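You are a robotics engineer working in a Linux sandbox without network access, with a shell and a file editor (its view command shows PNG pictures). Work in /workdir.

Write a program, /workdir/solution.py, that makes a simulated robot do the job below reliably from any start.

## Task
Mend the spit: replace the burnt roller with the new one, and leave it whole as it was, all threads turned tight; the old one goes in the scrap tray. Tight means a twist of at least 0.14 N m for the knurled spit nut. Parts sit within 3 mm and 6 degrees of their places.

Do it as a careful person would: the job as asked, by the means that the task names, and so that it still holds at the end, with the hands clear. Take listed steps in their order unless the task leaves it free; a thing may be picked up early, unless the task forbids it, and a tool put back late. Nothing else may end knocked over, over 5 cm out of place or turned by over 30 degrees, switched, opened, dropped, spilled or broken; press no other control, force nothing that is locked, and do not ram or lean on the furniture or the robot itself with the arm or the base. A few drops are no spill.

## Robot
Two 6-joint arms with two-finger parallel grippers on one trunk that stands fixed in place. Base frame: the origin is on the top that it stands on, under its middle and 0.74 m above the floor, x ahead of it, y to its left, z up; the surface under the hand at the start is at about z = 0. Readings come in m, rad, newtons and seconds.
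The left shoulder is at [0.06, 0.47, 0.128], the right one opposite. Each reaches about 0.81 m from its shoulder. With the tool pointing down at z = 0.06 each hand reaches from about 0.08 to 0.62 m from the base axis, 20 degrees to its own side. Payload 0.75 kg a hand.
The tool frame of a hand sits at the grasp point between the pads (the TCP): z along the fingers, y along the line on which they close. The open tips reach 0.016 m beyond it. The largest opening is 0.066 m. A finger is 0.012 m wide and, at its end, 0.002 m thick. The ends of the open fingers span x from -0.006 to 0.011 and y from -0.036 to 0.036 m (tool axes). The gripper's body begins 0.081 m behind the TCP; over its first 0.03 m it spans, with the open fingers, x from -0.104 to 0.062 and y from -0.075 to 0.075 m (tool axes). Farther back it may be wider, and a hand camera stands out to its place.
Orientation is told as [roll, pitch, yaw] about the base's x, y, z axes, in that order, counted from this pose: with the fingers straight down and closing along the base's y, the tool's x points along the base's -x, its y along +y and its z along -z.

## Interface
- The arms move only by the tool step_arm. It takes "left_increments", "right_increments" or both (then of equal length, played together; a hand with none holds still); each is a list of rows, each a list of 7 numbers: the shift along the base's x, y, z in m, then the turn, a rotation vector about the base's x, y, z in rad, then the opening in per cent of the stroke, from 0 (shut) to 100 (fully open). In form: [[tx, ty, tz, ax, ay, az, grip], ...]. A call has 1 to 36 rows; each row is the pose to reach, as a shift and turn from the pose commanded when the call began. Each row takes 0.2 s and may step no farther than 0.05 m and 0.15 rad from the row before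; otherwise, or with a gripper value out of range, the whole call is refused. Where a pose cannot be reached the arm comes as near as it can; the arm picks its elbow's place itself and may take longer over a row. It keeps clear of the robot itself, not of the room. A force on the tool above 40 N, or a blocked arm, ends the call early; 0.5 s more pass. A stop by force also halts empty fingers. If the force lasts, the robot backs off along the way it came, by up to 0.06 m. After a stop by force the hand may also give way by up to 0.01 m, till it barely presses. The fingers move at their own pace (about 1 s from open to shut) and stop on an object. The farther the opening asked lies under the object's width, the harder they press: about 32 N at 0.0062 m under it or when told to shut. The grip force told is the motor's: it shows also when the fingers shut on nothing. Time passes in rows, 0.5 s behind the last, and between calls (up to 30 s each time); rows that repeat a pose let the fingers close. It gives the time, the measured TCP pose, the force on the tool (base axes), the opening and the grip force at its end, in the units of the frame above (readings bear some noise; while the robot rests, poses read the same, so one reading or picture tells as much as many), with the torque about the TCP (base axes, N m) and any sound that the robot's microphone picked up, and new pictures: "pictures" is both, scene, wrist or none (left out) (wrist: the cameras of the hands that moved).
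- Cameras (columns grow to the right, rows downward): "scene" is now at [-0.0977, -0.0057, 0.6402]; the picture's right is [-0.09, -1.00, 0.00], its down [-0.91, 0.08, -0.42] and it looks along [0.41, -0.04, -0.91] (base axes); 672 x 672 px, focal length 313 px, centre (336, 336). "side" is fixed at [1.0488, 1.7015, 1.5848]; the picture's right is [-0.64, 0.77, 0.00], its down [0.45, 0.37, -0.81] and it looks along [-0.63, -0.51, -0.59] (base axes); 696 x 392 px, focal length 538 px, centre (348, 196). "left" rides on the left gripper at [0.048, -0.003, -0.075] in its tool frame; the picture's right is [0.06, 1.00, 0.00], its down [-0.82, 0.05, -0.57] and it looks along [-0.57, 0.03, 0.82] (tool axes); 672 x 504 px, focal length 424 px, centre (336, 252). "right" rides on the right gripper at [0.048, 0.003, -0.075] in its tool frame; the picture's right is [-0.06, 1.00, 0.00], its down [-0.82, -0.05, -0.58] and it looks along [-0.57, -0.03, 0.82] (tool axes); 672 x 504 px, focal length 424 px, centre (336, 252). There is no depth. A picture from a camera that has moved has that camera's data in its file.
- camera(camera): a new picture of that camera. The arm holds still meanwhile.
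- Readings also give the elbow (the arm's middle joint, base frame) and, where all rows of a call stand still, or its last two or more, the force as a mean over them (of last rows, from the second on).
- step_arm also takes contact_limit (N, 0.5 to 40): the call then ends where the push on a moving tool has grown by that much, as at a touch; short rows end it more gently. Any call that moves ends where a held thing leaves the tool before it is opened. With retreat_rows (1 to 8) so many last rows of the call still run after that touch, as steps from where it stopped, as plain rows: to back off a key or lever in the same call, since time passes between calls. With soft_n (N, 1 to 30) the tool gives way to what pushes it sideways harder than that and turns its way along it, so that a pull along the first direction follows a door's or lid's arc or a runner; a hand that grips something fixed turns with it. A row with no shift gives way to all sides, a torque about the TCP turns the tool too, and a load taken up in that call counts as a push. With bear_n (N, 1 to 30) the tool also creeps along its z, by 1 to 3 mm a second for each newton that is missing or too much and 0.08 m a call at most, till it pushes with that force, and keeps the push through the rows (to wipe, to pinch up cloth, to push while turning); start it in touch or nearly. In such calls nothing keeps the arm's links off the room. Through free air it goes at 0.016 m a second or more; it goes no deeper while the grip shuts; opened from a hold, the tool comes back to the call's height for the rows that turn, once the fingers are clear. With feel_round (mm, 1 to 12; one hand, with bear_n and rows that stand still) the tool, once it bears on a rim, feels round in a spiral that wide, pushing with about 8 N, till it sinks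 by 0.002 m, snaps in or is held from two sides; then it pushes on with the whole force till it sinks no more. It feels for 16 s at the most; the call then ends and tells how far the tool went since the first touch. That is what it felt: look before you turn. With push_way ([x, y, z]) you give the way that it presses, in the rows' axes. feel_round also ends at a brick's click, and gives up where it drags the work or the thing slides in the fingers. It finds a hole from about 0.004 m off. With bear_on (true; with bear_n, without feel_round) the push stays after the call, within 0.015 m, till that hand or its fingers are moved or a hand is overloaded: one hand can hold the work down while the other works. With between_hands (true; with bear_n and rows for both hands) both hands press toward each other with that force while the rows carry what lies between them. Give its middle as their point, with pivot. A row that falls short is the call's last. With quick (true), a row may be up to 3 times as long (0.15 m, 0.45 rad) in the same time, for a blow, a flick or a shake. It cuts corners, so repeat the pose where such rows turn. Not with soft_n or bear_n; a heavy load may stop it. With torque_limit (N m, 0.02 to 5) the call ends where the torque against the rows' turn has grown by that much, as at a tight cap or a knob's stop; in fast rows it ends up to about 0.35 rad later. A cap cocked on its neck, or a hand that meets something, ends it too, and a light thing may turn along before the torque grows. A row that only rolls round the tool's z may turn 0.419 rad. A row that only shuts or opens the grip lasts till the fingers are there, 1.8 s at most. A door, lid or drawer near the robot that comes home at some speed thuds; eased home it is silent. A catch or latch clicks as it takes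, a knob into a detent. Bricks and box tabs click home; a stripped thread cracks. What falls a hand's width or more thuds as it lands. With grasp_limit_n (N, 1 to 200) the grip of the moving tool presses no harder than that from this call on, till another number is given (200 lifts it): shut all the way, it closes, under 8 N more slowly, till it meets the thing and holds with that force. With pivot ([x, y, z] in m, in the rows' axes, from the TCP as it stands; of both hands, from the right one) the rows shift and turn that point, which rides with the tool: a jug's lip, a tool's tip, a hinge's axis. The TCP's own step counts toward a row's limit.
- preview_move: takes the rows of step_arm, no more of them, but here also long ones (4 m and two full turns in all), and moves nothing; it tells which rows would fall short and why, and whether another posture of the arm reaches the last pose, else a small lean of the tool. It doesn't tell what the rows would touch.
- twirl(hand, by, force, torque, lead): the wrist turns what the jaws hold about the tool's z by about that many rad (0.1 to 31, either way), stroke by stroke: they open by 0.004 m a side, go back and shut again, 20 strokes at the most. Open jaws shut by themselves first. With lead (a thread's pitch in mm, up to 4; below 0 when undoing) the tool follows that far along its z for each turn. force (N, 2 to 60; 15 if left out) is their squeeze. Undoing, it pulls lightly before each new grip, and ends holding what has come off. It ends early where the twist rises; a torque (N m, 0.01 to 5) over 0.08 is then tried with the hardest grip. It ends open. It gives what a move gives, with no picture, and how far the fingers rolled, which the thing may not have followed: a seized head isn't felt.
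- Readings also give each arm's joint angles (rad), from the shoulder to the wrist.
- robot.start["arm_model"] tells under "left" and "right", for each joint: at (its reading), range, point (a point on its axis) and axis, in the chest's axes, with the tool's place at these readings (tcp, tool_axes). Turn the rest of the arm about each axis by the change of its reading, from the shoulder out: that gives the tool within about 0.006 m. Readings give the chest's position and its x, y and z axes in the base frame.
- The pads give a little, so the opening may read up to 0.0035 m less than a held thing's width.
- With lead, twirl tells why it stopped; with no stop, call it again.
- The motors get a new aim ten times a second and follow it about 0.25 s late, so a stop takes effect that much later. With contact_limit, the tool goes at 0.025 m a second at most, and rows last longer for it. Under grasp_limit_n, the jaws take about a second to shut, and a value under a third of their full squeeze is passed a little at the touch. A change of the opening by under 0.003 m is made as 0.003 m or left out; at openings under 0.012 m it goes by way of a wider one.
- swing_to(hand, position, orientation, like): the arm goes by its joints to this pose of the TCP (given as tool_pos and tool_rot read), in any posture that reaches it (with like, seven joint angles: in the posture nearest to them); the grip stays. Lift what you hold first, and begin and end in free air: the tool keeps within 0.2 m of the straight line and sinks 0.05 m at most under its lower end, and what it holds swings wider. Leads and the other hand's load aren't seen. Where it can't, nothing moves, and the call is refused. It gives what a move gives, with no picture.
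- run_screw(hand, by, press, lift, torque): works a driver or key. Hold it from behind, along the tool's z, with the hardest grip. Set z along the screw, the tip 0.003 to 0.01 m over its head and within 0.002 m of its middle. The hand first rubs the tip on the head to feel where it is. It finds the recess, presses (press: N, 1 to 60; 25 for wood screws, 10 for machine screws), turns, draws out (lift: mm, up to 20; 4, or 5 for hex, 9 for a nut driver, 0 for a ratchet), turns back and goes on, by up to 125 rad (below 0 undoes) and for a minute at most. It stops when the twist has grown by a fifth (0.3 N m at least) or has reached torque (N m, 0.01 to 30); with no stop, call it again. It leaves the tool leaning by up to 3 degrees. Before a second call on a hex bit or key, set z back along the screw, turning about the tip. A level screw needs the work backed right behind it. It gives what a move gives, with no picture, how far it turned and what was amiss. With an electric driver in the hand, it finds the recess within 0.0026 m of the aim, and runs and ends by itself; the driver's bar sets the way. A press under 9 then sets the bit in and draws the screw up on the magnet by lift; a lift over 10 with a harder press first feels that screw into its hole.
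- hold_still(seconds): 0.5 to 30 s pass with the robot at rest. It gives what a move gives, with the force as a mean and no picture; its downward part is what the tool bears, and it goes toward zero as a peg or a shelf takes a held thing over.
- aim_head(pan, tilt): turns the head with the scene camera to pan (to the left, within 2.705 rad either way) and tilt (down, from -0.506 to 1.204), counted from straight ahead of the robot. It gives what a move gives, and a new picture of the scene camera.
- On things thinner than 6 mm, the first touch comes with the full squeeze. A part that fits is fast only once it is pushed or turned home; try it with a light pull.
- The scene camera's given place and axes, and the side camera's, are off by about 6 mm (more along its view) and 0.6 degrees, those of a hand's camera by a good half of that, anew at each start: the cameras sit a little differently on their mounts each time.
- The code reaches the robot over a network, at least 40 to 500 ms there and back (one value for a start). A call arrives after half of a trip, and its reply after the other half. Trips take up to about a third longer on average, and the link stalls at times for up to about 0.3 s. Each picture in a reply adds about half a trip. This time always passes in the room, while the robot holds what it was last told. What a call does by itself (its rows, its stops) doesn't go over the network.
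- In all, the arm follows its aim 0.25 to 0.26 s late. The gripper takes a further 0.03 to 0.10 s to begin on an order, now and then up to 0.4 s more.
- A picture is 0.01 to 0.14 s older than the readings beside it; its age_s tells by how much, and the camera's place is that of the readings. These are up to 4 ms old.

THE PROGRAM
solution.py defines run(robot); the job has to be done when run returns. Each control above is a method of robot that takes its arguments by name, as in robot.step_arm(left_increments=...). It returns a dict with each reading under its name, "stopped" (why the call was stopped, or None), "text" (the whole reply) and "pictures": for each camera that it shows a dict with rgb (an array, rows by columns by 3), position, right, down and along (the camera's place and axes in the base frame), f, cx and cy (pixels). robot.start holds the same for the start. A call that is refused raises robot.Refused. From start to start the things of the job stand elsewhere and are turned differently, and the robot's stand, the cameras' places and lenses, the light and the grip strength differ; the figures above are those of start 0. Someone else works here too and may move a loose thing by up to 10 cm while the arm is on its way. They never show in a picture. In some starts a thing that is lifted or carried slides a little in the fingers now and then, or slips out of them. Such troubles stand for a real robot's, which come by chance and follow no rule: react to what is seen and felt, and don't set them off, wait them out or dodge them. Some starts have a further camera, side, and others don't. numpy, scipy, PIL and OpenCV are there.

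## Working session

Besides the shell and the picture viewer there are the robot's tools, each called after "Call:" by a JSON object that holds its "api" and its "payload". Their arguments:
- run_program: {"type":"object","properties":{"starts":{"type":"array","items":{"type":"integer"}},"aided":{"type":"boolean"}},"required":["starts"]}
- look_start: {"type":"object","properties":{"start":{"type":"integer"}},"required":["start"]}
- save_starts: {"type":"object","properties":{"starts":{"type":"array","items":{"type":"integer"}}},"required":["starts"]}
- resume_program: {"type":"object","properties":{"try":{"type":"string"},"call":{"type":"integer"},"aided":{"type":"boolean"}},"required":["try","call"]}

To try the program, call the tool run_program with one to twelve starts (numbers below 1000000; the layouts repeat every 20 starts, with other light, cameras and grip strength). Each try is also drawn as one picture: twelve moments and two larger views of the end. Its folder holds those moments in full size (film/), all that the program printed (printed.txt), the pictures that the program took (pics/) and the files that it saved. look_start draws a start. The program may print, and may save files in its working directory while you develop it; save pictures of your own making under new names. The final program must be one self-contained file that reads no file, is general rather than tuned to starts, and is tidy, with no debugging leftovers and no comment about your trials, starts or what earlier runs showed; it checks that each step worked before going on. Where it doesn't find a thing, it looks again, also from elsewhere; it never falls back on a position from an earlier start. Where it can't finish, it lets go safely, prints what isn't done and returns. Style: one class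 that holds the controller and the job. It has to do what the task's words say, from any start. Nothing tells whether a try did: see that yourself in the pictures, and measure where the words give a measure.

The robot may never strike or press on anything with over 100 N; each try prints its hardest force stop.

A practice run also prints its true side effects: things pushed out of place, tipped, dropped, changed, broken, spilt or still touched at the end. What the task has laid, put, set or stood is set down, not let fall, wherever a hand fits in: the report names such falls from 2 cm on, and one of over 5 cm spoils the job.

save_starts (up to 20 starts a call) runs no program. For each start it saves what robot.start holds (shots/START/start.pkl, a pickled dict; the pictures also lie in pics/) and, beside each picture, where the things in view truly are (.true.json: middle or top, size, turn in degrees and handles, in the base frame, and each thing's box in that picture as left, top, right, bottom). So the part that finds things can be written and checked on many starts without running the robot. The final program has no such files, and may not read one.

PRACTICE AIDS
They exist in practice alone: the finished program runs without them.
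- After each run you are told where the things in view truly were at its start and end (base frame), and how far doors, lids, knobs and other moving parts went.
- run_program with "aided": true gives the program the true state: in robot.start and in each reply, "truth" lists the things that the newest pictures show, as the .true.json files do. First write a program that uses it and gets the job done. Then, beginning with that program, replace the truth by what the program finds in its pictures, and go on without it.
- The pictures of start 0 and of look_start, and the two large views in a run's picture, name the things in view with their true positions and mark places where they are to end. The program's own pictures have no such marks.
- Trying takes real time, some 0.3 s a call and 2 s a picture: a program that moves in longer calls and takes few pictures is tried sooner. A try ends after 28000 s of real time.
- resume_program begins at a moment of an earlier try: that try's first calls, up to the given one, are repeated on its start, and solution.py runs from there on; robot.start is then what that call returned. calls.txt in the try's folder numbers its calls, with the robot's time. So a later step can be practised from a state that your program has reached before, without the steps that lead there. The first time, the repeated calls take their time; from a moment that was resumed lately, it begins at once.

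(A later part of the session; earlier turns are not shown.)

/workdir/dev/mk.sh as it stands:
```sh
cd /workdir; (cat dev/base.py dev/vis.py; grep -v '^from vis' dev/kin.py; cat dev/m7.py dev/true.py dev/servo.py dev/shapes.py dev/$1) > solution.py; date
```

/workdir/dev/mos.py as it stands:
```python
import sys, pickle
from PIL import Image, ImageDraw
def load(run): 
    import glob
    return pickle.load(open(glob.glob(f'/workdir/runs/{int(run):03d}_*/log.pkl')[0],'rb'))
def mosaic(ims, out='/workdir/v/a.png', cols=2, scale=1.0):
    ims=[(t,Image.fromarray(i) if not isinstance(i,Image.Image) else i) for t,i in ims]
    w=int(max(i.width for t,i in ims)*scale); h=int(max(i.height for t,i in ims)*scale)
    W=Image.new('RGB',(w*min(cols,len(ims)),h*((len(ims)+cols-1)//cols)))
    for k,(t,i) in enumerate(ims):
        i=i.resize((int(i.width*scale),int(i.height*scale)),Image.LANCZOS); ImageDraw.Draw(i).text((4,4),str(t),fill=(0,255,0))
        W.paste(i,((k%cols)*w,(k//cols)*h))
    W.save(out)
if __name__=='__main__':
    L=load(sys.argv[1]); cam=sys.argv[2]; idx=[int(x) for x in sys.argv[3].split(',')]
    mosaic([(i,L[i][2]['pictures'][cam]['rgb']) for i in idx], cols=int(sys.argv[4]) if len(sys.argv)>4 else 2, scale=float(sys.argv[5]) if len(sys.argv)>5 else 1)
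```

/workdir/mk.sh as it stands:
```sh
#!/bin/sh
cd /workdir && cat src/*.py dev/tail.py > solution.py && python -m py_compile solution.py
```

```bash
cd /workdir; cat src/d_job.py
```

```text
    # ------------------------------------------------------------ looking

    def view(self, arm, reply):
        """The reply's picture; a part in the hand is measured in it and then masked."""
        view = make_view(arm, reply["pictures"][arm.name])
        if arm.held:
            fit = fit_held(arm, view)
            print("   held", arm.held.name, round(fit.score, 2), fit.origin * 1e3, (fit.origin - arm.held.origin) * 1e3, np.degrees(turn_of(fit.axes @ arm.held.axes.T)))  # dev
            if fit.score > 0.45:
                arm.held.origin, arm.held.axes = fit.origin, fit.axes
            view.free = past_hand(arm, arm.held)
        return view

    def look_from(self, arm, q):
        self.go_home(self.other(arm))
        return self.travel(arm, q, look=True)

    def look_at(self, pose, marks):
        return self.look_from(pose.arm, vantage(pose.arm, pose.off, marks, self.obstacles(pose.arm)))

    def look_round(self, arm, centre, height):
        return [self.look_from(arm, q) for q in overviews(arm, flat(centre), height)]

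    def scan(self, ahead):
        """Look across the table from both sides."""
        return [self.look_from(arm, inverse(arm, np.array([ahead, aside * arm.side, height]), attitude(-1.75 * arm.side, lean)))
                for arm in self.arms[::-1] for aside, height, lean in ((0.36, 0.35, -0.3), (0.28, 0.36, 0), (0.2, 0.39, 0.38))]

    def searches(self, centre, height=0.03):
        """Sets of views, first round the place where a thing was last seen and then across the whole table."""
        if centre is not None:
            for arm in sorted(self.arms, key=lambda arm: norm(arm.shoulder - centre)):
                yield self.look_round(arm, centre, height)
        for ahead in (0.27, 0.38):
            yield self.scan(ahead)

    def survey(self):
        """Find the spit, calibrate both arms on it, and map the table with the tray and the new roller."""
        views = []
        for more in self.searches(None):
            views += more
            for arm in self.arms:
                arm.wood = wood_tint([view for view in views if view.arm is arm])
            stand = find_spit(more, self.stack)
            if stand:
                break
        else:
            raise RuntimeError("the spit isn't to be seen")
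        for arm in self.arms:
            views += self.look_round(arm, stand[0], PIN_TIP)
        self.spindle = calibrate(self.arms, views, self.stack, *stand)
        self.bare, self.fixtures = map_table(views)
        self.tray = find_tray(views)
        self.loose["new roller"] = find_part(views, PARTS["new roller"], self.taken())

    def taken(self):
        return [(self.spindle[0], 0.03)] + [(thing.origin, 0.02) for thing in self.loose.values() if thing]

    def obstacles(self, arm, *but):
        """Balls that fill what an arm has to keep off, but for the named things."""
        place, axes = self.pose(self.other(arm))
        hand = np.array([(-0.05, 0, -0.13), (0, 0.03, -0.12), (0, -0.03, -0.12), (0, 0, -0.2)]) @ axes.T + place
        things = {"fixtures": self.fixtures, "hand": balls_at(hand, 0.06)}
        if self.spindle:
            heights = np.arange(0.03, 0.23, 0.015)
            radii = np.interp(heights, [0.03, 0.1, 0.19, 0.22], [0.025, 0.031, 0.018, 0.009])
            things["spit"] = balls_at(self.spindle[0] + heights[:, None] * UP, radii)
            things["stand"] = balls_at(self.spindle[0] + ring(0.07, 0, 16), 0.015)
        if self.tray:
            things["tray"] = self.tray.balls
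        for name, thing in self.loose.items():
            if thing:
                things[name] = balls_at([thing.origin + thing.axes[:, 2] * PARTS[name].height / 2], PARTS[name].radius + 0.003)
        return np.concatenate([balls for name, balls in things.items() if name not in but])

    def on_spindle(self, height):
        origin, axes = self.spindle
        return origin + height * axes[:, 2]

    def see_spindle(self, view):
        """Take the spindle's pose from a view, if it shows there as expected."""
        origin, axes = self.spindle
        fit = fit_spindle(view, self.stack, flat(origin), axes, self.nut_lift())
        print("   spindle", round(fit.score, 2), round(fit.seen, 2), (fit.origin + PIN_TIP * fit.axes[:, 2]) * 1e3, np.degrees(fit.axes[:2, 2]))  # dev
        if merit(fit) > 0.45:
            self.spindle = fit.origin, fit.axes
        return merit(fit) > 0.45

    def nut_lift(self):
        return self.PITCH * np.clip(self.undone, 0, self.THREAD) * (self.stack[-1] == "nut")

    def sight_spit(self, pose):
        rims = spit_shape(self.stack).rims[-4:] + [(0.005, 0.2), (0.004, 0.213), (0.003, PIN_TIP)]
        if not self.see_spindle(self.look_at(pose, rim_marks(rims, *self.spindle))):
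            self.spit_in_doubt = True
            raise RuntimeError("the spit doesn't show as expected")

    def sight_part(self, pose, name):
        part, thing = PARTS[name], self.loose[name]
        view = self.look_at(pose, rim_marks(part.shape.rims, thing.origin, thing.axes))
        fit = fit_part(view, part, thing.origin, thing.axes, 40, thing.doubt)
        print("   part", name, round(fit.score, 2), round(fit.seen, 2), round(colour_share(view, part, fit), 2), fit.origin * 1e3, (fit.origin - thing.origin) * 1e3, np.degrees(fit.axes[:2, 2]))  # dev
        if merit(fit) < 0.5:
            self.loose[name], self.last_seen[name] = None, thing.origin
            raise RuntimeError(f"the {name} isn't where it was")
        thing.origin, thing.axes = fit.origin, fit.axes
        return view

    def locate_spit(self):
        for views in self.searches(self.spindle[0], PIN_TIP):
            stand = find_spit(views, self.stack)
            if stand:
                self.spindle, self.spit_in_doubt = stand, False
                return
        raise RuntimeError("the spit isn't to be seen")

    def locate_tray(self):
        for views in self.searches(self.last_seen.get("tray")):
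            self.tray = find_tray(views)
            if self.tray:
                return
        raise RuntimeError("the scrap tray isn't to be seen")

    def locate(self, name):
        for views in self.searches(self.last_seen.get(name)):
            self.loose[name] = find_part(views, PARTS[name], self.taken())
            if self.loose[name]:
                return
        raise RuntimeError(f"the {name} isn't to be seen")

    # ------------------------------------------------------------ choosing grips and places

    def pose_at(self, arm, hold, where, margin=0.0):
        """The best way to have a held part at the spit, in the tray, where it lies, or at a given place."""
        name, axes, rise, but = hold.name, np.eye(3), 0.07, [hold.name]
        if not isinstance(where, str):
            origin = where
        elif where == "spit":
            origin, rise, but = self.on_spindle(PARTS[name].seat), PIN_TIP + 0.022 - PARTS[name].seat, ["spit"]
        elif where == "tray":
            origin, rise, but = self.tray.floor, 0.1, ["tray", name]
        else:
            origin, axes = self.loose[name].origin, self.loose[name].axes
        return best_pose(arm, hold, origin, axes, lambda tool: rise * UP, self.obstacles(arm, *but), margin)

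    def choose_grip(self, name, goal=None, arms=None):
        """The grip with the least lean that takes a part from where it is and, if there is a goal, suits there too."""
        for lean in LEANS:
            options = []
            for arm in arms or self.arms:
                grip = self.pose_at(arm, hold_on(name, lean), "spit" if name in self.stack else "table", 0.02)
                if grip and (not goal or self.pose_at(arm, grip.hold, goal, 0.03)):
                    grip.cost += norm(forward(arm, grip.at)[0] - arm.shoulder)
                    options.append(grip)
            if options:
                print("   grip", name, [(o.arm.name, round(o.cost, 2), o.at.round(2)) for o in options], np.degrees(lean).round())  # dev
                return min(options, key=lambda option: option.cost)

    def free_spots(self, arms):
        """Bare places on the table that these arms reach, the handiest first."""
        gap = np.minimum(self.bare, 0.07)
        things = [(thing.origin, 0.03) for thing in self.loose.values() if thing] + [(self.spindle[0], 0.085)]
        for origin, radius in things + ([(self.tray.floor, 0.08)] if self.tray else []):
            gap = np.minimum(gap, norm(GRID - flat(origin)) - radius)
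        worth = 1 + 3 * gap - norm(GRID - flat(self.spindle[0]))
        for arm in arms:
            out = GRID - flat(arm.shoulder)
            worth *= (norm(out) > 0.24) & (norm(out) < (0.5 if len(arms) == 1 else 0.55)) & (out[..., 0] > 0.33 * norm(out))
        return peaks(worth * (gap > 0.04), 0.03, 0, 25)

    # ------------------------------------------------------------ handling parts

    def close_in(self, pose, origin, axes):
        """Put the open fingers round a part, coming along its axis."""
        arm, hold = pose.arm, pose.hold
        tool = swing(pose.tool @ hold.axes[:, 2], axes[:, 2]) @ pose.tool
        goal = origin + tool @ (PAD - hold.origin)
        above = goal + axes[:, 2] * (forward(arm, pose.off)[0] - forward(arm, pose.at)[0])[2]
        self.bring(arm, PAD, above, tool, 0.02)
        arm.way_out = above - tool @ PAD
        if self.bring(arm, PAD, goal + 0.002 * UP, tool)[2] > 0.008:
            raise RuntimeError(f"the fingers don't get down to the {hold.name}")
        self.settle(arm, PAD, goal, tool, 0.0015, 0.0015 if hold.name == "disc" else 0.0022)

    def grasp(self, arm, name, force):
        self.set_grip(arm, 0, force)
        print("   grasp", name, arm.width)  # dev
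        if abs(arm.width - PARTS[name].width) > 0.004:
            raise RuntimeError(f"the fingers haven't got the {name}")

    def now_holding(self, arm, name, origin, axes):
        place, tool = self.pose(arm)
        axis = unit(axes[:, 2] @ tool * [1, 0, 1])
        arm.held = Record(name=name, width=arm.width, origin=(origin - place) @ tool * [1, 0, 1],
                          axes=attitude(0, np.arctan2(-axis[0], -axis[2])).T)
        self.loose.pop(name, None)
        if name in self.stack:
            self.stack.remove(name)

    def take(self, grip):
        """Take a part off the spit or up from the table."""
        arm, name = grip.arm, grip.hold.name
        if name in self.stack:
            self.sight_spit(grip)
            origin, axes = self.on_spindle(PARTS[name].seat + self.nut_lift()), self.spindle[1]
        else:
            self.sight_part(grip, name)
            origin, axes = self.loose[name].origin, self.loose[name].axes
        self.close_in(grip, origin, axes)
        if self.stack[-1] == name == "nut":
            self.unscrew(grip)
        else:
            self.grasp(arm, name, 200 if name == "cap" else 22)
            self.now_holding(arm, name, origin, axes)
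        self.withdraw(arm)

    def aligned(self, pose, axis):
        """The pose's tool axes, put right for how the part now sits in the fingers."""
        return swing(pose.tool @ pose.arm.held.axes[:, 2], axis) @ pose.tool

    def set_down(self, pose, spot):
        """Stand the held part on a level place and let it go."""
        arm, held = pose.arm, pose.arm.held
        tool = self.aligned(pose, UP)
        self.bring(arm, held.origin, spot + 0.045 * UP, tool, 0.02)
        arm.way_out = spot + 0.06 * UP - tool @ held.origin
        self.bring(arm, held.origin, spot + 0.008 * UP, tool)
        miss = self.bring(arm, held.origin, spot - 0.003 * UP, tool, 0.006, free=False)
        print("   set down", miss * 1e3)  # dev
        if miss[2] > 0.009:
            self.bare[norm(GRID - flat(spot)) < 0.05] = 0
            raise RuntimeError(f"something is in the way of the {held.name}")
        arm.held, self.loose[held.name] = None, Record(origin=spot + flat(miss), axes=np.eye(3), doubt=0.1)
        self.withdraw(arm)
        return self.sight_part(pose, held.name)

    def park(self, arm, *others):
        for spot in self.free_spots([arm, *others]):
            pose = self.pose_at(arm, arm.held, spot)
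            if pose and room(arm, pose.at, self.obstacles(arm)) > 0.012:
                print("   park", spot, pose.at.round(2))  # dev
                self.look_from(arm, pose.off)
                self.set_down(pose, spot)
                return
        raise RuntimeError(f"there is no free place for the {arm.held.name}")

    def scrap(self, arm):
        """Stand the burnt roller in the tray."""
        pose, floor = self.pose_at(arm, arm.held, "tray"), self.tray.floor
        if not pose:
            raise RuntimeError("the scrap tray is out of reach")
        marks = floor + np.array([ring(radius, 0.015, 16) for radius in (0.02, 0.035, 0.048)])
        view = self.look_at(pose, marks)
        red, seen = read_off(view, coloured(view, "red"), marks)
        print("   tray red", red[seen].mean(), seen.mean())  # dev
        if not seen.any() or red[seen].mean() < 0.85:
            self.tray, self.last_seen["tray"] = None, floor
            raise RuntimeError("the scrap tray isn't where it was")
        view = self.set_down(pose, floor)
        red, seen = read_off(view, coloured(view, "red"), marks[1:2])
        print("   tray red", red[seen].mean(), seen.mean())  # dev
        self.scrapped = seen.any() and red[seen].mean() > 0.4
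        if not self.scrapped:
            self.tray, self.last_seen["tray"] = None, floor
            raise RuntimeError("the burnt roller isn't in the tray")

    def put_on(self, arm):
        """Lower the held part over the spindle; the nut is given its first turn and the cap is pushed home."""
        held, pose = arm.held, self.pose_at(arm, arm.held, "spit")
        if not pose:
            raise RuntimeError("the spit is out of reach")
        self.sight_spit(pose)
        tool, rest = self.aligned(pose, self.spindle[1][:, 2]), PARTS[held.name].seat + self.THREAD * self.PITCH * (held.name == "nut")
        self.bring(arm, held.origin, self.on_spindle(PIN_TIP + 0.01), tool)
        arm.way_out = self.on_spindle(PIN_TIP + 0.022) - tool @ held.origin
        self.settle(arm, held.origin, self.on_spindle(PIN_TIP + 0.007), tool, along=0.003)
        for height in [stop for stop in (0.212, 0.197) if stop > rest + 0.004] + [rest - 0.003]:
            miss = self.bring(arm, held.origin, self.on_spindle(height), tool, 0.008, free=False)
            print("   lowered", height, miss * 1e3)  # dev
            if miss[2] > 0.009:
                raise RuntimeError(f"the {held.name} doesn't go over the spindle")
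        if held.name == "cap":
            self.push_home(arm, tool)
        arm.held = None
        self.stack.append(held.name)
        if held.name == "nut":
            self.undone, self.tight = self.THREAD, False
            self.twist(arm, self.ROLL, 0.2)
        self.withdraw(arm)
        self.sight_spit(pose)

    def stays_behind(self, arm):
        """Lift the held part a little and see whether the spindle stays in its stand; if not, lower it again."""
        (place, tool), (origin, axes) = self.pose(arm), self.spindle
        view = self.follow(arm, straight(arm, self.joints(arm), place + 0.014 * axes[:, 2], tool, 0.007), free=False, look=True)
        seated, lifted = (fit_spindle(view, self.stack, flat(origin) + shift, axes) for shift in (0, self.pose(arm)[0] - place))
        print("   lift test", seated.score, seated.origin, lifted.score, lifted.origin, seated.seen)  # dev
        behind = max(seated, lifted, key=lambda fit: fit.score).origin[2] < 0.006
        if not behind:
            self.bring(arm, np.zeros(3), place, tool, 0.007, free=False)
        return behind

    # ------------------------------------------------------------ the cap

    def pull_cap(self):
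        """One hand holds the spit down by a roller while the other pulls the cap off."""
        options = []
        for holder in self.arms:
            grip, name = self.choose_grip("cap", arms=[self.other(holder)]), self.stack[1]
            clamp = best_pose(holder, hold_on(name, np.pi / 2), self.on_spindle(PARTS[name].seat), np.eye(3),
                              lambda tool: -0.06 * tool[:, 2], self.obstacles(holder, "spit", "hand"), 0.03)
            print("   clamp", holder.name, clamp and (clamp.cost, clamp.at.round(2)))  # dev
            options += [(grip, clamp)] * bool(grip and clamp)
        if not options:
            raise RuntimeError("the hands can't both get at the spit")
        grip, clamp = min(options, key=lambda pair: pair[0].cost + pair[1].cost)
        holder = clamp.arm
        self.go_home(holder)
        self.see_spindle(self.look_from(holder, clamp.off))
        goal = self.on_spindle(PARTS[clamp.hold.name].seat) + clamp.tool @ (PAD - clamp.hold.origin)
        holder.way_out = self.pose(holder)[0]
        self.bring(holder, PAD, goal, clamp.tool)
        self.settle(holder, PAD, goal, clamp.tool, 0.002, 0.004)
        self.grasp(holder, clamp.hold.name, 200)
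        self.bring(holder, PAD, self.place_of(holder, PAD) - 0.02 * UP, self.pose(holder)[1], 0.005, free=False)
        self.take(grip)
        self.go_home(grip.arm)
        self.withdraw(holder)
        self.park(grip.arm)

    def push_home(self, arm, tool):
        for depth in np.arange(0.008, 0.03, 0.004):
            miss = self.bring(arm, arm.held.origin, self.on_spindle(PARTS["cap"].seat - depth), tool, 0.004, free=False)
            print("   push", depth, miss * 1e3, self.heard)  # dev
            if "snap" in self.heard:
                return
        self.set_grip(arm, 0)
        if self.stays_behind(arm):
            raise RuntimeError("the cap hasn't snapped on")

    # ------------------------------------------------------------ the nut

    def regrip_nut(self, grip, angle, force):
        """Let go of the nut, roll the wrist to an angle and take it again, close to the roll's axis."""
        arm, nut = grip.arm, PARTS["nut"]
        self.set_grip(arm, 66)
        self.roll(arm, angle, 0.44, quick=True)
        self.see_spindle(self.view(arm, self.send(arm, [arm.aim], pictures="wrist")))
        tool = grip.tool @ about_z(angle + arm.offset[5] - grip.at[5])
        self.settle(arm, PAD * [0.5, 0, 1], self.on_spindle(nut.seat + self.nut_lift() + 0.012), tool, 0.0012)
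        self.grasp(arm, "nut", force)

    def twist(self, arm, angle, step=0.4, **options):
        """Turn the gripped nut by rolling the wrist to an angle; tells whether its twist stopped the turn."""
        before = arm.q[5]
        reply = self.roll(arm, angle, step, **options)
        change = arm.q[5] - before
        self.undone -= np.sign(change) * max(abs(change) - 0.15, 0)
        print("   twist", round(change, 2), round(self.undone / 2 / np.pi, 2), arm.width, reply[arm.name + "_ft_torque"], reply["stopped"])  # dev
        return "torque grew" in reply["text"]

    def unscrew(self, grip):
        """Undo the nut stroke by stroke; the last stroke ends with the pads upright, to lift it off."""
        arm = grip.arm
        start = level = grip.at[5] - arm.offset[5]
        for _ in range(14):
            last = start > level and self.undone + start - level > self.THREAD + 1.2
            self.regrip_nut(grip, start, 200 if self.tight else 16)
            self.twist(arm, level if last else -self.ROLL)
            self.tight, start = False, self.ROLL
            if last:
                self.now_holding(arm, "nut", self.on_spindle(PARTS["nut"].seat + self.nut_lift()), self.spindle[1])
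                if self.stays_behind(arm):
                    return
                arm.held, self.undone = None, self.undone - 5
                self.stack.append("nut")
        raise RuntimeError("the nut doesn't come off")

    def screw_tight(self):
        """Run the nut down, and tighten it with the hardest grip until the twist is well over what is asked."""
        grip = self.choose_grip("nut")
        if not grip:
            raise RuntimeError("the nut is out of reach")
        arm, level = grip.arm, grip.at[5] - grip.arm.offset[5]
        self.sight_spit(grip)
        self.close_in(grip, self.on_spindle(PARTS["nut"].seat + self.nut_lift()), self.spindle[1])
        for _ in range(12):
            self.regrip_nut(grip, -self.ROLL, 16)
            if self.twist(arm, self.ROLL, torque_limit=0.12) and self.undone < 0.3 * self.THREAD:
                self.regrip_nut(grip, level - 0.6, 200)
                self.tight = self.twist(arm, level + 0.8, 0.04, torque_limit=0.3)
            if self.tight:
                self.undone = 0.0
                self.withdraw(arm)
                self.sight_spit(grip)
                return
        raise RuntimeError("the nut doesn't get tight")

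    # ------------------------------------------------------------ the job

    def transfer(self, name, goal):
        """Carry a part to the spit, to the tray or, with no goal, to the table.

        Where no one hand reaches both ends, it is first put where both hands reach.
        """
        direct = self.choose_grip(name, goal)
        grip = direct or self.choose_grip(name)
        if not grip:
            raise RuntimeError(f"the {name} is out of reach")
        self.take(grip)
        if not direct:
            self.park(grip.arm, self.other(grip.arm))
        else:
            {"spit": self.put_on, "tray": self.scrap, None: self.park}[goal](grip.arm)

    def next_step(self):
        """The step that the present state calls for, with its arguments; None when all is done."""
        lost, top = [name for name, thing in self.loose.items() if not thing], self.stack[-1]
        if self.bare is None:
            return self.survey,
        if self.spit_in_doubt:
            return self.locate_spit,
        if lost:
            return self.locate, lost[0]
        if not self.tray and not self.scrapped:
            return self.locate_tray,
        if self.stack != MENDED[:len(self.stack)]:
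            return (self.pull_cap,) if top == "cap" else (self.transfer, top, "tray" if top == "burnt roller" else None)
        if not self.scrapped:
            return self.transfer, "burnt roller", "tray"
        if top == "nut" and not self.tight:
            return self.screw_tight,
        if self.stack != MENDED:
            return self.transfer, MENDED[len(self.stack)], "spit"

    def back_off(self):
        """Get both hands clear, and put down what they carry."""
        arms = sorted(self.arms, key=lambda arm: -arm.q[4])
        for arm in arms:
            self.withdraw(arm)
            if self.other(arm).way_out is not None:
                self.go_home(arm)
        for arm in arms:
            if arm.held:
                self.park(arm)

    def work(self):
        for arm in self.arms:
            self.anchor(arm)
        setbacks = 0
        for _ in range(60):
            try:
                self.back_off()
                step = self.next_step()
                if not step or setbacks > 10:
                    break
                print("STEP", step[0].__name__, step[1:])  # dev
                step[0](*step[1:])
            except (RuntimeError, self.robot.Refused) as trouble:
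                setbacks += 1
                print("Setback:", trouble)
                if setbacks >= MAX_SETBACKS: return  # dev
        for arm in self.arms:
            self.go_home(arm)


def run(robot):
    SpitMender(robot).work()
```

```bash
cd /workdir/dev; cat mock.py; cat ds.py; cat lg.py; ls /tmp/prep* /tmp/mock* | head -50
```

```text
from ds import *
import builtins,time,traceback
exec(src()); MAX_SETBACKS=2
LOG=[]
def print(*a,**k): LOG.append(' '.join(map(str,a)))
def prepared(s):
    f=f'/tmp/prep{s}.pkl'
    L=loadlog(path(s)); m=SpitMender(Record(start=L[0][2]))
    if not os.path.exists(f):
        views=[];T={}
        for n,k,r in L:
            for t in r.get('truth') or []: T.setdefault(t['name'],t)
        for n,k,r in L[1:]:
            m.take_readings(r); views+=[make_view(a,r['pictures'][a.name]) for a in m.arms if a.name in r['pictures']]
        for a in m.arms: a.wood=wood_tint([v for v in views if v.arm is a])
        m.spindle=calibrate(m.arms,views,AS_FOUND,flat(T['spit stand']['centre']),about_z(np.radians(T['spit stand']['yaw'])))
        pickle.dump((m.spindle,*map_table(views),find_tray(views),find_part(views,PARTS['new roller'],m.taken()),[(a.offset,a.mount,a.wood) for a in m.arms],T),open(f,'wb'))
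    m.spindle,m.bare,m.fixtures,m.tray,m.loose['new roller'],am,m.T=pickle.load(open(f,'rb'))
    for a,x in zip(m.arms,am): a.offset,a.mount,a.wood=x
    m.take_readings(L[0][2])
    return m
def mock(m):
    st=Record(t=0,pics=0,calls=0,minroom=(1,''),reach=0)
    def send(arm,aims,grips=None,**o):
        assert 1<=len(aims)<=36
        p,A=arm.aim
        for a,B in aims:
            lim=(.15,.45) if o.get('quick') else (.05,.419)
            assert norm(a-p)<=lim[0] and norm(turn_of(B@A.T))<=lim[1],(norm(a-p),norm(turn_of(B@A.T)))
            p,A=a,B; arm.q=inverse(arm,p,A,arm.q+sag(arm,arm.q)); q=arm.q; arm.q=q-sag(arm,q-sag(arm,q))
            if not within_reach(arm,m.joints(arm),-.025) and abs(arm.q[4])>.3: st.reach+=1; print('   REACH',arm.name,arm.q.round(2))
            r=room(arm,m.joints(arm),m.obstacles(arm,*(['spit','tray',*m.loose] if arm.way_out is not None else [])))
            if r<st.minroom[0]: st.minroom=(round(r,3),[l for l in LOG if l.startswith('STEP')][-1],arm.name,m.pose(arm)[0].round(2))
        arm.aim=p,A; st.t+=.2*len(aims)+.8; st.calls+=1; st.pics+=o.get('pictures')=='wrist'
        if grips: arm.grip=grips[-1]; arm.width=arm.grip*.00066
        m.heard='snap'
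        return {'text':'torque grew' if 'torque_limit' in o and m.undone<5 else '','stopped':None,arm.name+'_ft_torque':0}
    m.send=send; m.anchor=lambda a:None; FRICTION[:]=0
    def view(arm,r):
        v=Record(**vars(view_from(arm,*m.pose(arm))),free=past_hand(arm,arm.held),arm=arm); v.tints=np.zeros((504,672,3),np.float32)+np.float32(arm.wood+[-.3,.6,0]); return v
    m.view=view
    def see(v):
        e=edges_in(v,spit_shape(m.stack),*m.spindle)[1]; print('   vis',is_free(v,e).mean().round(2),is_free(v,project(v,m.on_spindle(.222)[None]))); return True
    m.see_spindle=see
    m.sight_part=lambda pose,name: m.look_at(pose,rim_marks(PARTS[name].shape.rims,m.loose[name].origin,m.loose[name].axes))
    def grasp(arm,name,f): m.set_grip(arm,0); arm.width=PARTS[name].width
    m.grasp=grasp; m.stays_behind=lambda a:True
    m.robot=Record(Refused=KeyboardInterrupt)
    return st
if __name__=='__main__':
  for s in range(int(sys.argv[1]),int(sys.argv[2])):
    LOG.clear(); m=prepared(s); st=mock(m); t=time.time()
    try: m.work()
    except Exception: LOG.append('Setback '+traceback.format_exc()[-700:])
    open(f'/tmp/mock{s}.txt','w').write('\n'.join(l for l in LOG if 'miss' not in l))
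    builtins.print(s,m.stack==MENDED,'t',round(st.t),'pics',st.pics,'reach',st.reach,'room',st.minroom,'cpu',round(time.time()-t),' '.join(l.split("('")[1][0]+l.split()[-1][:-2] for l in LOG if l.startswith('   grip')),[l for l in LOG if l.startswith('Setback')])
import sys,glob,pickle,os
os.environ['OFFLINE']='1'
sys.path.insert(0,'/workdir/dev')
from lg import loadlog
from mos import mosaic
import numpy as np, cv2
np.set_printoptions(precision=4, suppress=True, linewidth=200)
def path(s): return glob.glob(f'/workdir/runs/01[89]_start{s}')[0]
def src(*names):
    return ''.join(open(f).read() for f in sorted(glob.glob('/workdir/src/*.py')))
import pickle,glob,cv2,numpy as np
def loadlog(path):
    L=pickle.load(open(path+'/log.pkl','rb'))
    for n,k,r in L:
        for p in r['pictures'].values(): p['rgb']=cv2.imdecode(p['rgb'],1)
    return L
/tmp/mock100.txt
/tmp/mock101.txt
/tmp/mock102.txt
/tmp/mock103.txt
/tmp/mock104.txt
/tmp/mock105.txt
/tmp/mock106.txt
/tmp/mock107.txt
/tmp/mock108.txt
/tmp/mock109.txt
/tmp/mock110.txt
/tmp/mock111.txt
/tmp/mock112.txt
/tmp/mock113.txt
/tmp/mock114.txt
/tmp/mock115.txt
/tmp/mock116.txt
/tmp/mock117.txt
/tmp/mock118.txt
/tmp/mock119.txt
/tmp/prep100.pkl
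/tmp/prep101.pkl
/tmp/prep102.pkl
/tmp/prep103.pkl
/tmp/prep104.pkl
/tmp/prep105.pkl
/tmp/prep106.pkl
/tmp/prep107.pkl
/tmp/prep108.pkl
/tmp/prep109.pkl
/tmp/prep110.pkl
/tmp/prep111.pkl
/tmp/prep112.pkl
/tmp/prep113.pkl
/tmp/prep114.pkl
/tmp/prep115.pkl
/tmp/prep116.pkl
/tmp/prep117.pkl
/tmp/prep118.pkl
/tmp/prep119.pkl
```

```bash
cd /workdir; ./mk.sh; wc -l solution.py
```

```text
1333 solution.py
```

Call:
{"api": "run_program", "payload": {"starts": [121,123,124,127,128,129]}}

```text
start 121: the program ran to its end; ended at 613 s after 327 calls; force stops 0; side effects: none; picture: runs/020_start121/film.png
truly, at the start (base frame, m): spit stand middle [0.14, 0.057, 0.03], turned 55.0 degrees; spit spindle middle [0.14, 0.057, 0.121], turned 55.0 degrees; large roller middle [0.14, 0.057, 0.109], turned 55.0 degrees; new roller middle [0.149, 0.272, 0.026], turned -9.0 degrees; small roller middle [0.14, 0.057, 0.173], turned 55.0 degrees; end disc middle [0.14, 0.057, 0.193], turned 55.0 degrees; knurled spit nut middle [0.14, 0.057, 0.205], turned 55.0 degrees; spit end cap middle [0.14, 0.057, 0.225], turned 55.0 degrees; burnt roller middle [0.14, 0.057, 0.141], turned 55.0 degrees; cone spit scrap top [0.308, 0.181, 0.004], turned 41.0 degrees; scrap tray middle [0.308, 0.181, 0.018], turned 41.0 degrees; roller board middle [0.166, 0.235, 0.01], turned 45.0 degrees
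truly, at the end (base frame, m): spit stand middle [0.14, 0.057, 0.03], turned 55.0 degrees; spit spindle middle [0.14, 0.057, 0.121], turned 53.0 degrees; large roller middle [0.14, 0.057, 0.109], turned 56.0 degrees; new roller middle [0.141, 0.057, 0.141], turned -56.0 degrees; small roller middle [0.141, 0.057, 0.173], turned 86.0 degrees; end disc middle [0.14, 0.057, 0.193], turned 89.0 degrees; knurled spit nut middle [0.14, 0.057, 0.205], turned -176.0 degrees; spit end cap middle [0.14, 0.057, 0.225], turned 88.0 degrees; burnt roller middle [0.307, 0.182, 0.02], turned 146.0 degrees; cone spit scrap top [0.308, 0.181, 0.004], turned 41.0 degrees; roller board middle [0.165, 0.235, 0.01], turned 45.0 degrees; scrap tray middle [0.308, 0.181, 0.018], turned 41.0 degrees
[260] Setback: the fingers haven't got the nut
[277] Setback: the fingers haven't got the nut
[307] Setback: the fingers don't get down to the cap

start 123: the program ran to its end; ended at 630 s after 318 calls; force stops 0; side effects: none; picture: runs/020_start123/film.png
truly, at the start (base frame, m): spit stand middle [0.211, 0.019, 0.03], turned 63.0 degrees; spit spindle middle [0.211, 0.019, 0.121], turned 63.0 degrees; large roller middle [0.211, 0.019, 0.109], turned 63.0 degrees; new roller middle [0.158, 0.295, 0.026], turned 161.0 degrees; small roller middle [0.211, 0.019, 0.173], turned 63.0 degrees; end disc middle [0.211, 0.019, 0.193], turned 63.0 degrees; knurled spit nut middle [0.211, 0.019, 0.205], turned 63.0 degrees; spit end cap middle [0.211, 0.019, 0.225], turned 63.0 degrees; burnt roller middle [0.211, 0.019, 0.141], turned 63.0 degrees; cone spit scrap top [0.34, 0.194, 0.004], turned 43.0 degrees; scrap tray middle [0.34, 0.194, 0.018], turned 43.0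 degrees; roller board middle [0.167, 0.266, 0.01], turned 35.0 degrees
truly, at the end (base frame, m): spit stand middle [0.211, 0.019, 0.03], turned 63.0 degrees; spit spindle middle [0.211, 0.019, 0.121], turned 60.0 degrees; large roller middle [0.211, 0.019, 0.109], turned 59.0 degrees; new roller middle [0.211, 0.02, 0.141], turned 142.0 degrees; small roller middle [0.211, 0.019, 0.173], turned 60.0 degrees; end disc middle [0.211, 0.019, 0.193], turned 58.0 degrees; knurled spit nut middle [0.211, 0.019, 0.205], turned 148.0 degrees; spit end cap middle [0.211, 0.019, 0.225], turned 48.0 degrees; burnt roller middle [0.338, 0.181, 0.02], turned 93.0 degrees; cone spit scrap top [0.34, 0.194, 0.004], turned 43.0 degrees; roller board middle [0.167, 0.266, 0.01], turned 35.0 degrees; scrap tray middle [0.34, 0.194, 0.018], turned 43.0 degrees
[270] Setback: the fingers haven't got the nut

start 124: the program ran to its end; ended at 332 s after 179 calls; force stops 0; side effects: cone spit burnt is still touched; picture: runs/020_start124/film.png
truly, at the start (base frame, m): spit stand middle [0.202, -0.003, 0.03], turned 0.0 degrees; spit spindle middle [0.202, -0.003, 0.121], turned 0.0 degrees; large roller middle [0.202, -0.003, 0.109], turned 0.0 degrees; new roller middle [0.224, 0.246, 0.026], turned 26.0 degrees; small roller middle [0.202, -0.003, 0.173], turned 0.0 degrees; end disc middle [0.202, -0.003, 0.193], turned 0.0 degrees; knurled spit nut middle [0.202, -0.003, 0.205], turned 0.0 degrees; spit end cap middle [0.202, -0.003, 0.225], turned 0.0 degrees; burnt roller middle [0.202, -0.003, 0.141], turned 0.0 degrees; cone spit scrap top [0.318, 0.177, 0.004], turned 45.0 degrees; scrap tray middle [0.318, 0.177, 0.018], turned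 45.0 degrees; roller board middle [0.175, 0.24, 0.01], turned 69.0 degrees
truly, at the end (base frame, m): spit stand middle [0.202, -0.003, 0.03], turned 0.0 degrees; spit spindle middle [0.202, -0.003, 0.121], turned 0.0 degrees; large roller middle [0.202, -0.003, 0.109], turned 0.0 degrees; new roller middle [0.224, 0.246, 0.026], turned 26.0 degrees; small roller middle [0.214, -0.156, 0.016], turned 15.0 degrees; end disc middle [0.449, 0.147, 0.004], turned 30.0 degrees; knurled spit nut middle [0.333, 0.044, 0.007], turned 137.0 degrees; spit end cap middle [0.184, 0.134, 0.012], turned 75.0 degrees; burnt roller middle [0.343, -0.072, 0.083], turned -12.0 degrees; cone spit scrap top [0.318, 0.177, 0.004], turned 45.0 degrees; scrap tray middle [0.318, 0.177, 0.018], turned 45.0 degrees; roller board middle [0.175, 0.24, 0.01], turned 69.0 degrees
[141] Setback: there is no free place for the burnt roller
[154] Setback: there is no free place for the burnt roller
[167] Setback: there is no free place for the burnt roller
[179] Setback: there is no free place for the burnt roller

start 127: the program ran to its end; ended at 516 s after 276 calls; force stops 0; side effects: none; picture: runs/020_start127/film.png
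truly, at the start (base frame, m): spit stand middle [0.253, 0.089, 0.03], turned 5.0 degrees; spit spindle middle [0.253, 0.089, 0.121], turned 5.0 degrees; large roller middle [0.253, 0.089, 0.109], turned 5.0 degrees; new roller middle [0.263, 0.371, 0.024], turned -127.0 degrees; small roller middle [0.253, 0.089, 0.173], turned 5.0 degrees; end disc middle [0.253, 0.089, 0.193], turned 5.0 degrees; knurled spit nut middle [0.253, 0.089, 0.205], turned 5.0 degrees; spit end cap middle [0.253, 0.089, 0.225], turned 5.0 degrees; burnt roller middle [0.253, 0.089, 0.141], turned 5.0 degrees; cone spit scrap top [0.381, 0.257, 0.004], turned 28.0 degrees; roller board middle [0.225, 0.327, 0.01], turned 42.0 degrees; scrap tray middle [0.381, 0.257, 0.018], turned 28.0 degrees
truly, at the end (base frame, m): spit stand middle [0.253, 0.089, 0.03], turned 5.0 degrees; spit spindle middle [0.253, 0.089, 0.121], turned 1.0 degrees; large roller middle [0.252, 0.089, 0.109], turned 1.0 degrees; new roller middle [0.252, 0.089, 0.141], turned 168.0 degrees; small roller middle [0.253, 0.089, 0.173], turned 0.0 degrees; end disc middle [0.252, 0.089, 0.193], turned 2.0 degrees; knurled spit nut middle [0.253, 0.089, 0.205], turned 99.0 degrees; spit end cap middle [0.253, 0.089, 0.225], turned 4.0 degrees; burnt roller middle [0.372, 0.245, 0.02], turned 35.0 degrees; cone spit scrap top [0.381, 0.257, 0.004], turned 28.0 degrees; roller board middle [0.225, 0.327, 0.01], turned 42.0 degrees; scrap tray middle [0.381, 0.257, 0.018], turned 28.0 degrees

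start 128: the program ran to its end; ended at 599 s after 335 calls; force stops 0; side effects: cone spit tip is still touched; picture: runs/020_start128/film.png
truly, at the start (base frame, m): spit stand middle [0.308, -0.064, 0.03], turned -15.0 degrees; spit spindle middle [0.308, -0.064, 0.121], turned -15.0 degrees; large roller middle [0.308, -0.064, 0.109], turned -15.0 degrees; new roller middle [0.434, -0.265, 0.026], turned -94.0 degrees; small roller middle [0.308, -0.064, 0.173], turned -15.0 degrees; end disc middle [0.308, -0.064, 0.193], turned -15.0 degrees; knurled spit nut middle [0.308, -0.064, 0.205], turned -15.0 degrees; spit end cap middle [0.308, -0.064, 0.225], turned -15.0 degrees; burnt roller middle [0.308, -0.064, 0.141], turned -15.0 degrees; cone spit scrap top [0.256, -0.294, 0.004], turned -96.0 degrees; scrap tray middle [0.256, -0.294, 0.018], turned -96.0 degrees; green t-shirt middle [0.291, 0.633, 0.032], its own corners (two of the hem, then the upper outer ends) [[0.295, 0.554, 0.001], [0.287, 0.626, 0.001], [0.389, 0.682, 0.001], [0.214, 0.578, 0.001]], the middle of its top edge [0.313, 0.717, 0.005], 20% lying open; roller board middle [0.389, -0.276, 0.01], turned -90.0 degrees
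truly, at the end (base frame, m): spit stand middle [0.308, -0.064, 0.03], turned -15.0 degrees; spit spindle middle [0.307, -0.065, 0.121], turned -18.0 degrees; large roller middle [0.308, -0.065, 0.109], turned -18.0 degrees; new roller middle [0.307, -0.066, 0.141], turned -66.0 degrees; small roller middle [0.307, -0.066, 0.173], turned -18.0 degrees; end disc middle [0.307, -0.066, 0.193], turned 41.0 degrees; knurled spit nut middle [0.307, -0.066, 0.205], turned -77.0 degrees; spit end cap middle [0.311, -0.061, 0.237], turned 76.0 degrees; burnt roller middle [0.258, -0.291, 0.02], turned -29.0 degrees; cone spit scrap top [0.256, -0.293, 0.004], turned -96.0 degrees; cone spit leaflet middle [0.552, 0.088, 0.133], turned -97.0 degrees; roller board middle [0.389, -0.276, 0.01], turned -90.0 degrees; scrap tray middle [0.256, -0.293, 0.018], turned -96.0 degrees; green t-shirt middle [0.291, 0.633, 0.032], its own corners (two of the hem, then the upper outer ends) [[0.295, 0.554, 0.001], [0.287, 0.626, 0.001], [0.389, 0.682, 0.001], [0.214, 0.578, 0.001]], the middle of its top edge [0.313, 0.717, 0.005], 20% lying open
[264] Setback: the fingers haven't got the nut
[294] Setback: the fingers don't get down to the cap
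[311] Setback: the cap doesn't go over the spindle
[335] Setback: the cap doesn't go over the spindle

start 129: the program ran to its end; ended at 661 s after 331 calls; force stops 0; side effects: none; picture: runs/020_start129/film.png
truly, at the start (base frame, m): spit stand middle [0.188, -0.017, 0.03], turned 35.0 degrees; spit spindle middle [0.188, -0.017, 0.121], turned 35.0 degrees; large roller middle [0.188, -0.017, 0.109], turned 35.0 degrees; new roller middle [0.124, 0.252, 0.026], turned 167.0 degrees; small roller middle [0.188, -0.017, 0.173], turned 35.0 degrees; end disc middle [0.188, -0.017, 0.193], turned 35.0 degrees; knurled spit nut middle [0.188, -0.017, 0.205], turned 35.0 degrees; spit end cap middle [0.188, -0.017, 0.225], turned 35.0 degrees; burnt roller middle [0.188, -0.017, 0.141], turned 35.0 degrees; cone spit scrap top [0.274, 0.158, 0.004], turned 42.0 degrees; scrap tray middle [0.274, 0.158, 0.018], turned 42.0 degrees; roller board middle [0.13, 0.285, 0.01], turned 67.0 degrees
truly, at the end (base frame, m): spit stand middle [0.188, -0.017, 0.03], turned 35.0 degrees; spit spindle middle [0.188, -0.017, 0.121], turned 34.0 degrees; large roller middle [0.188, -0.017, 0.109], turned 33.0 degrees; new roller middle [0.188, -0.017, 0.141], turned 166.0 degrees; small roller middle [0.188, -0.017, 0.173], turned 76.0 degrees; end disc middle [0.188, -0.017, 0.193], turned 16.0 degrees; knurled spit nut middle [0.188, -0.017, 0.205], turned 154.0 degrees; spit end cap middle [0.188, -0.017, 0.225], turned 20.0 degrees; burnt roller middle [0.277, 0.16, 0.02], turned 50.0 degrees; cone spit scrap top [0.274, 0.158, 0.004], turned 42.0 degrees; roller board middle [0.13, 0.285, 0.01], turned 67.0 degrees
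[176] Setback: the small roller has left the fingers
[210] Setback: the disc has left the fingers
```

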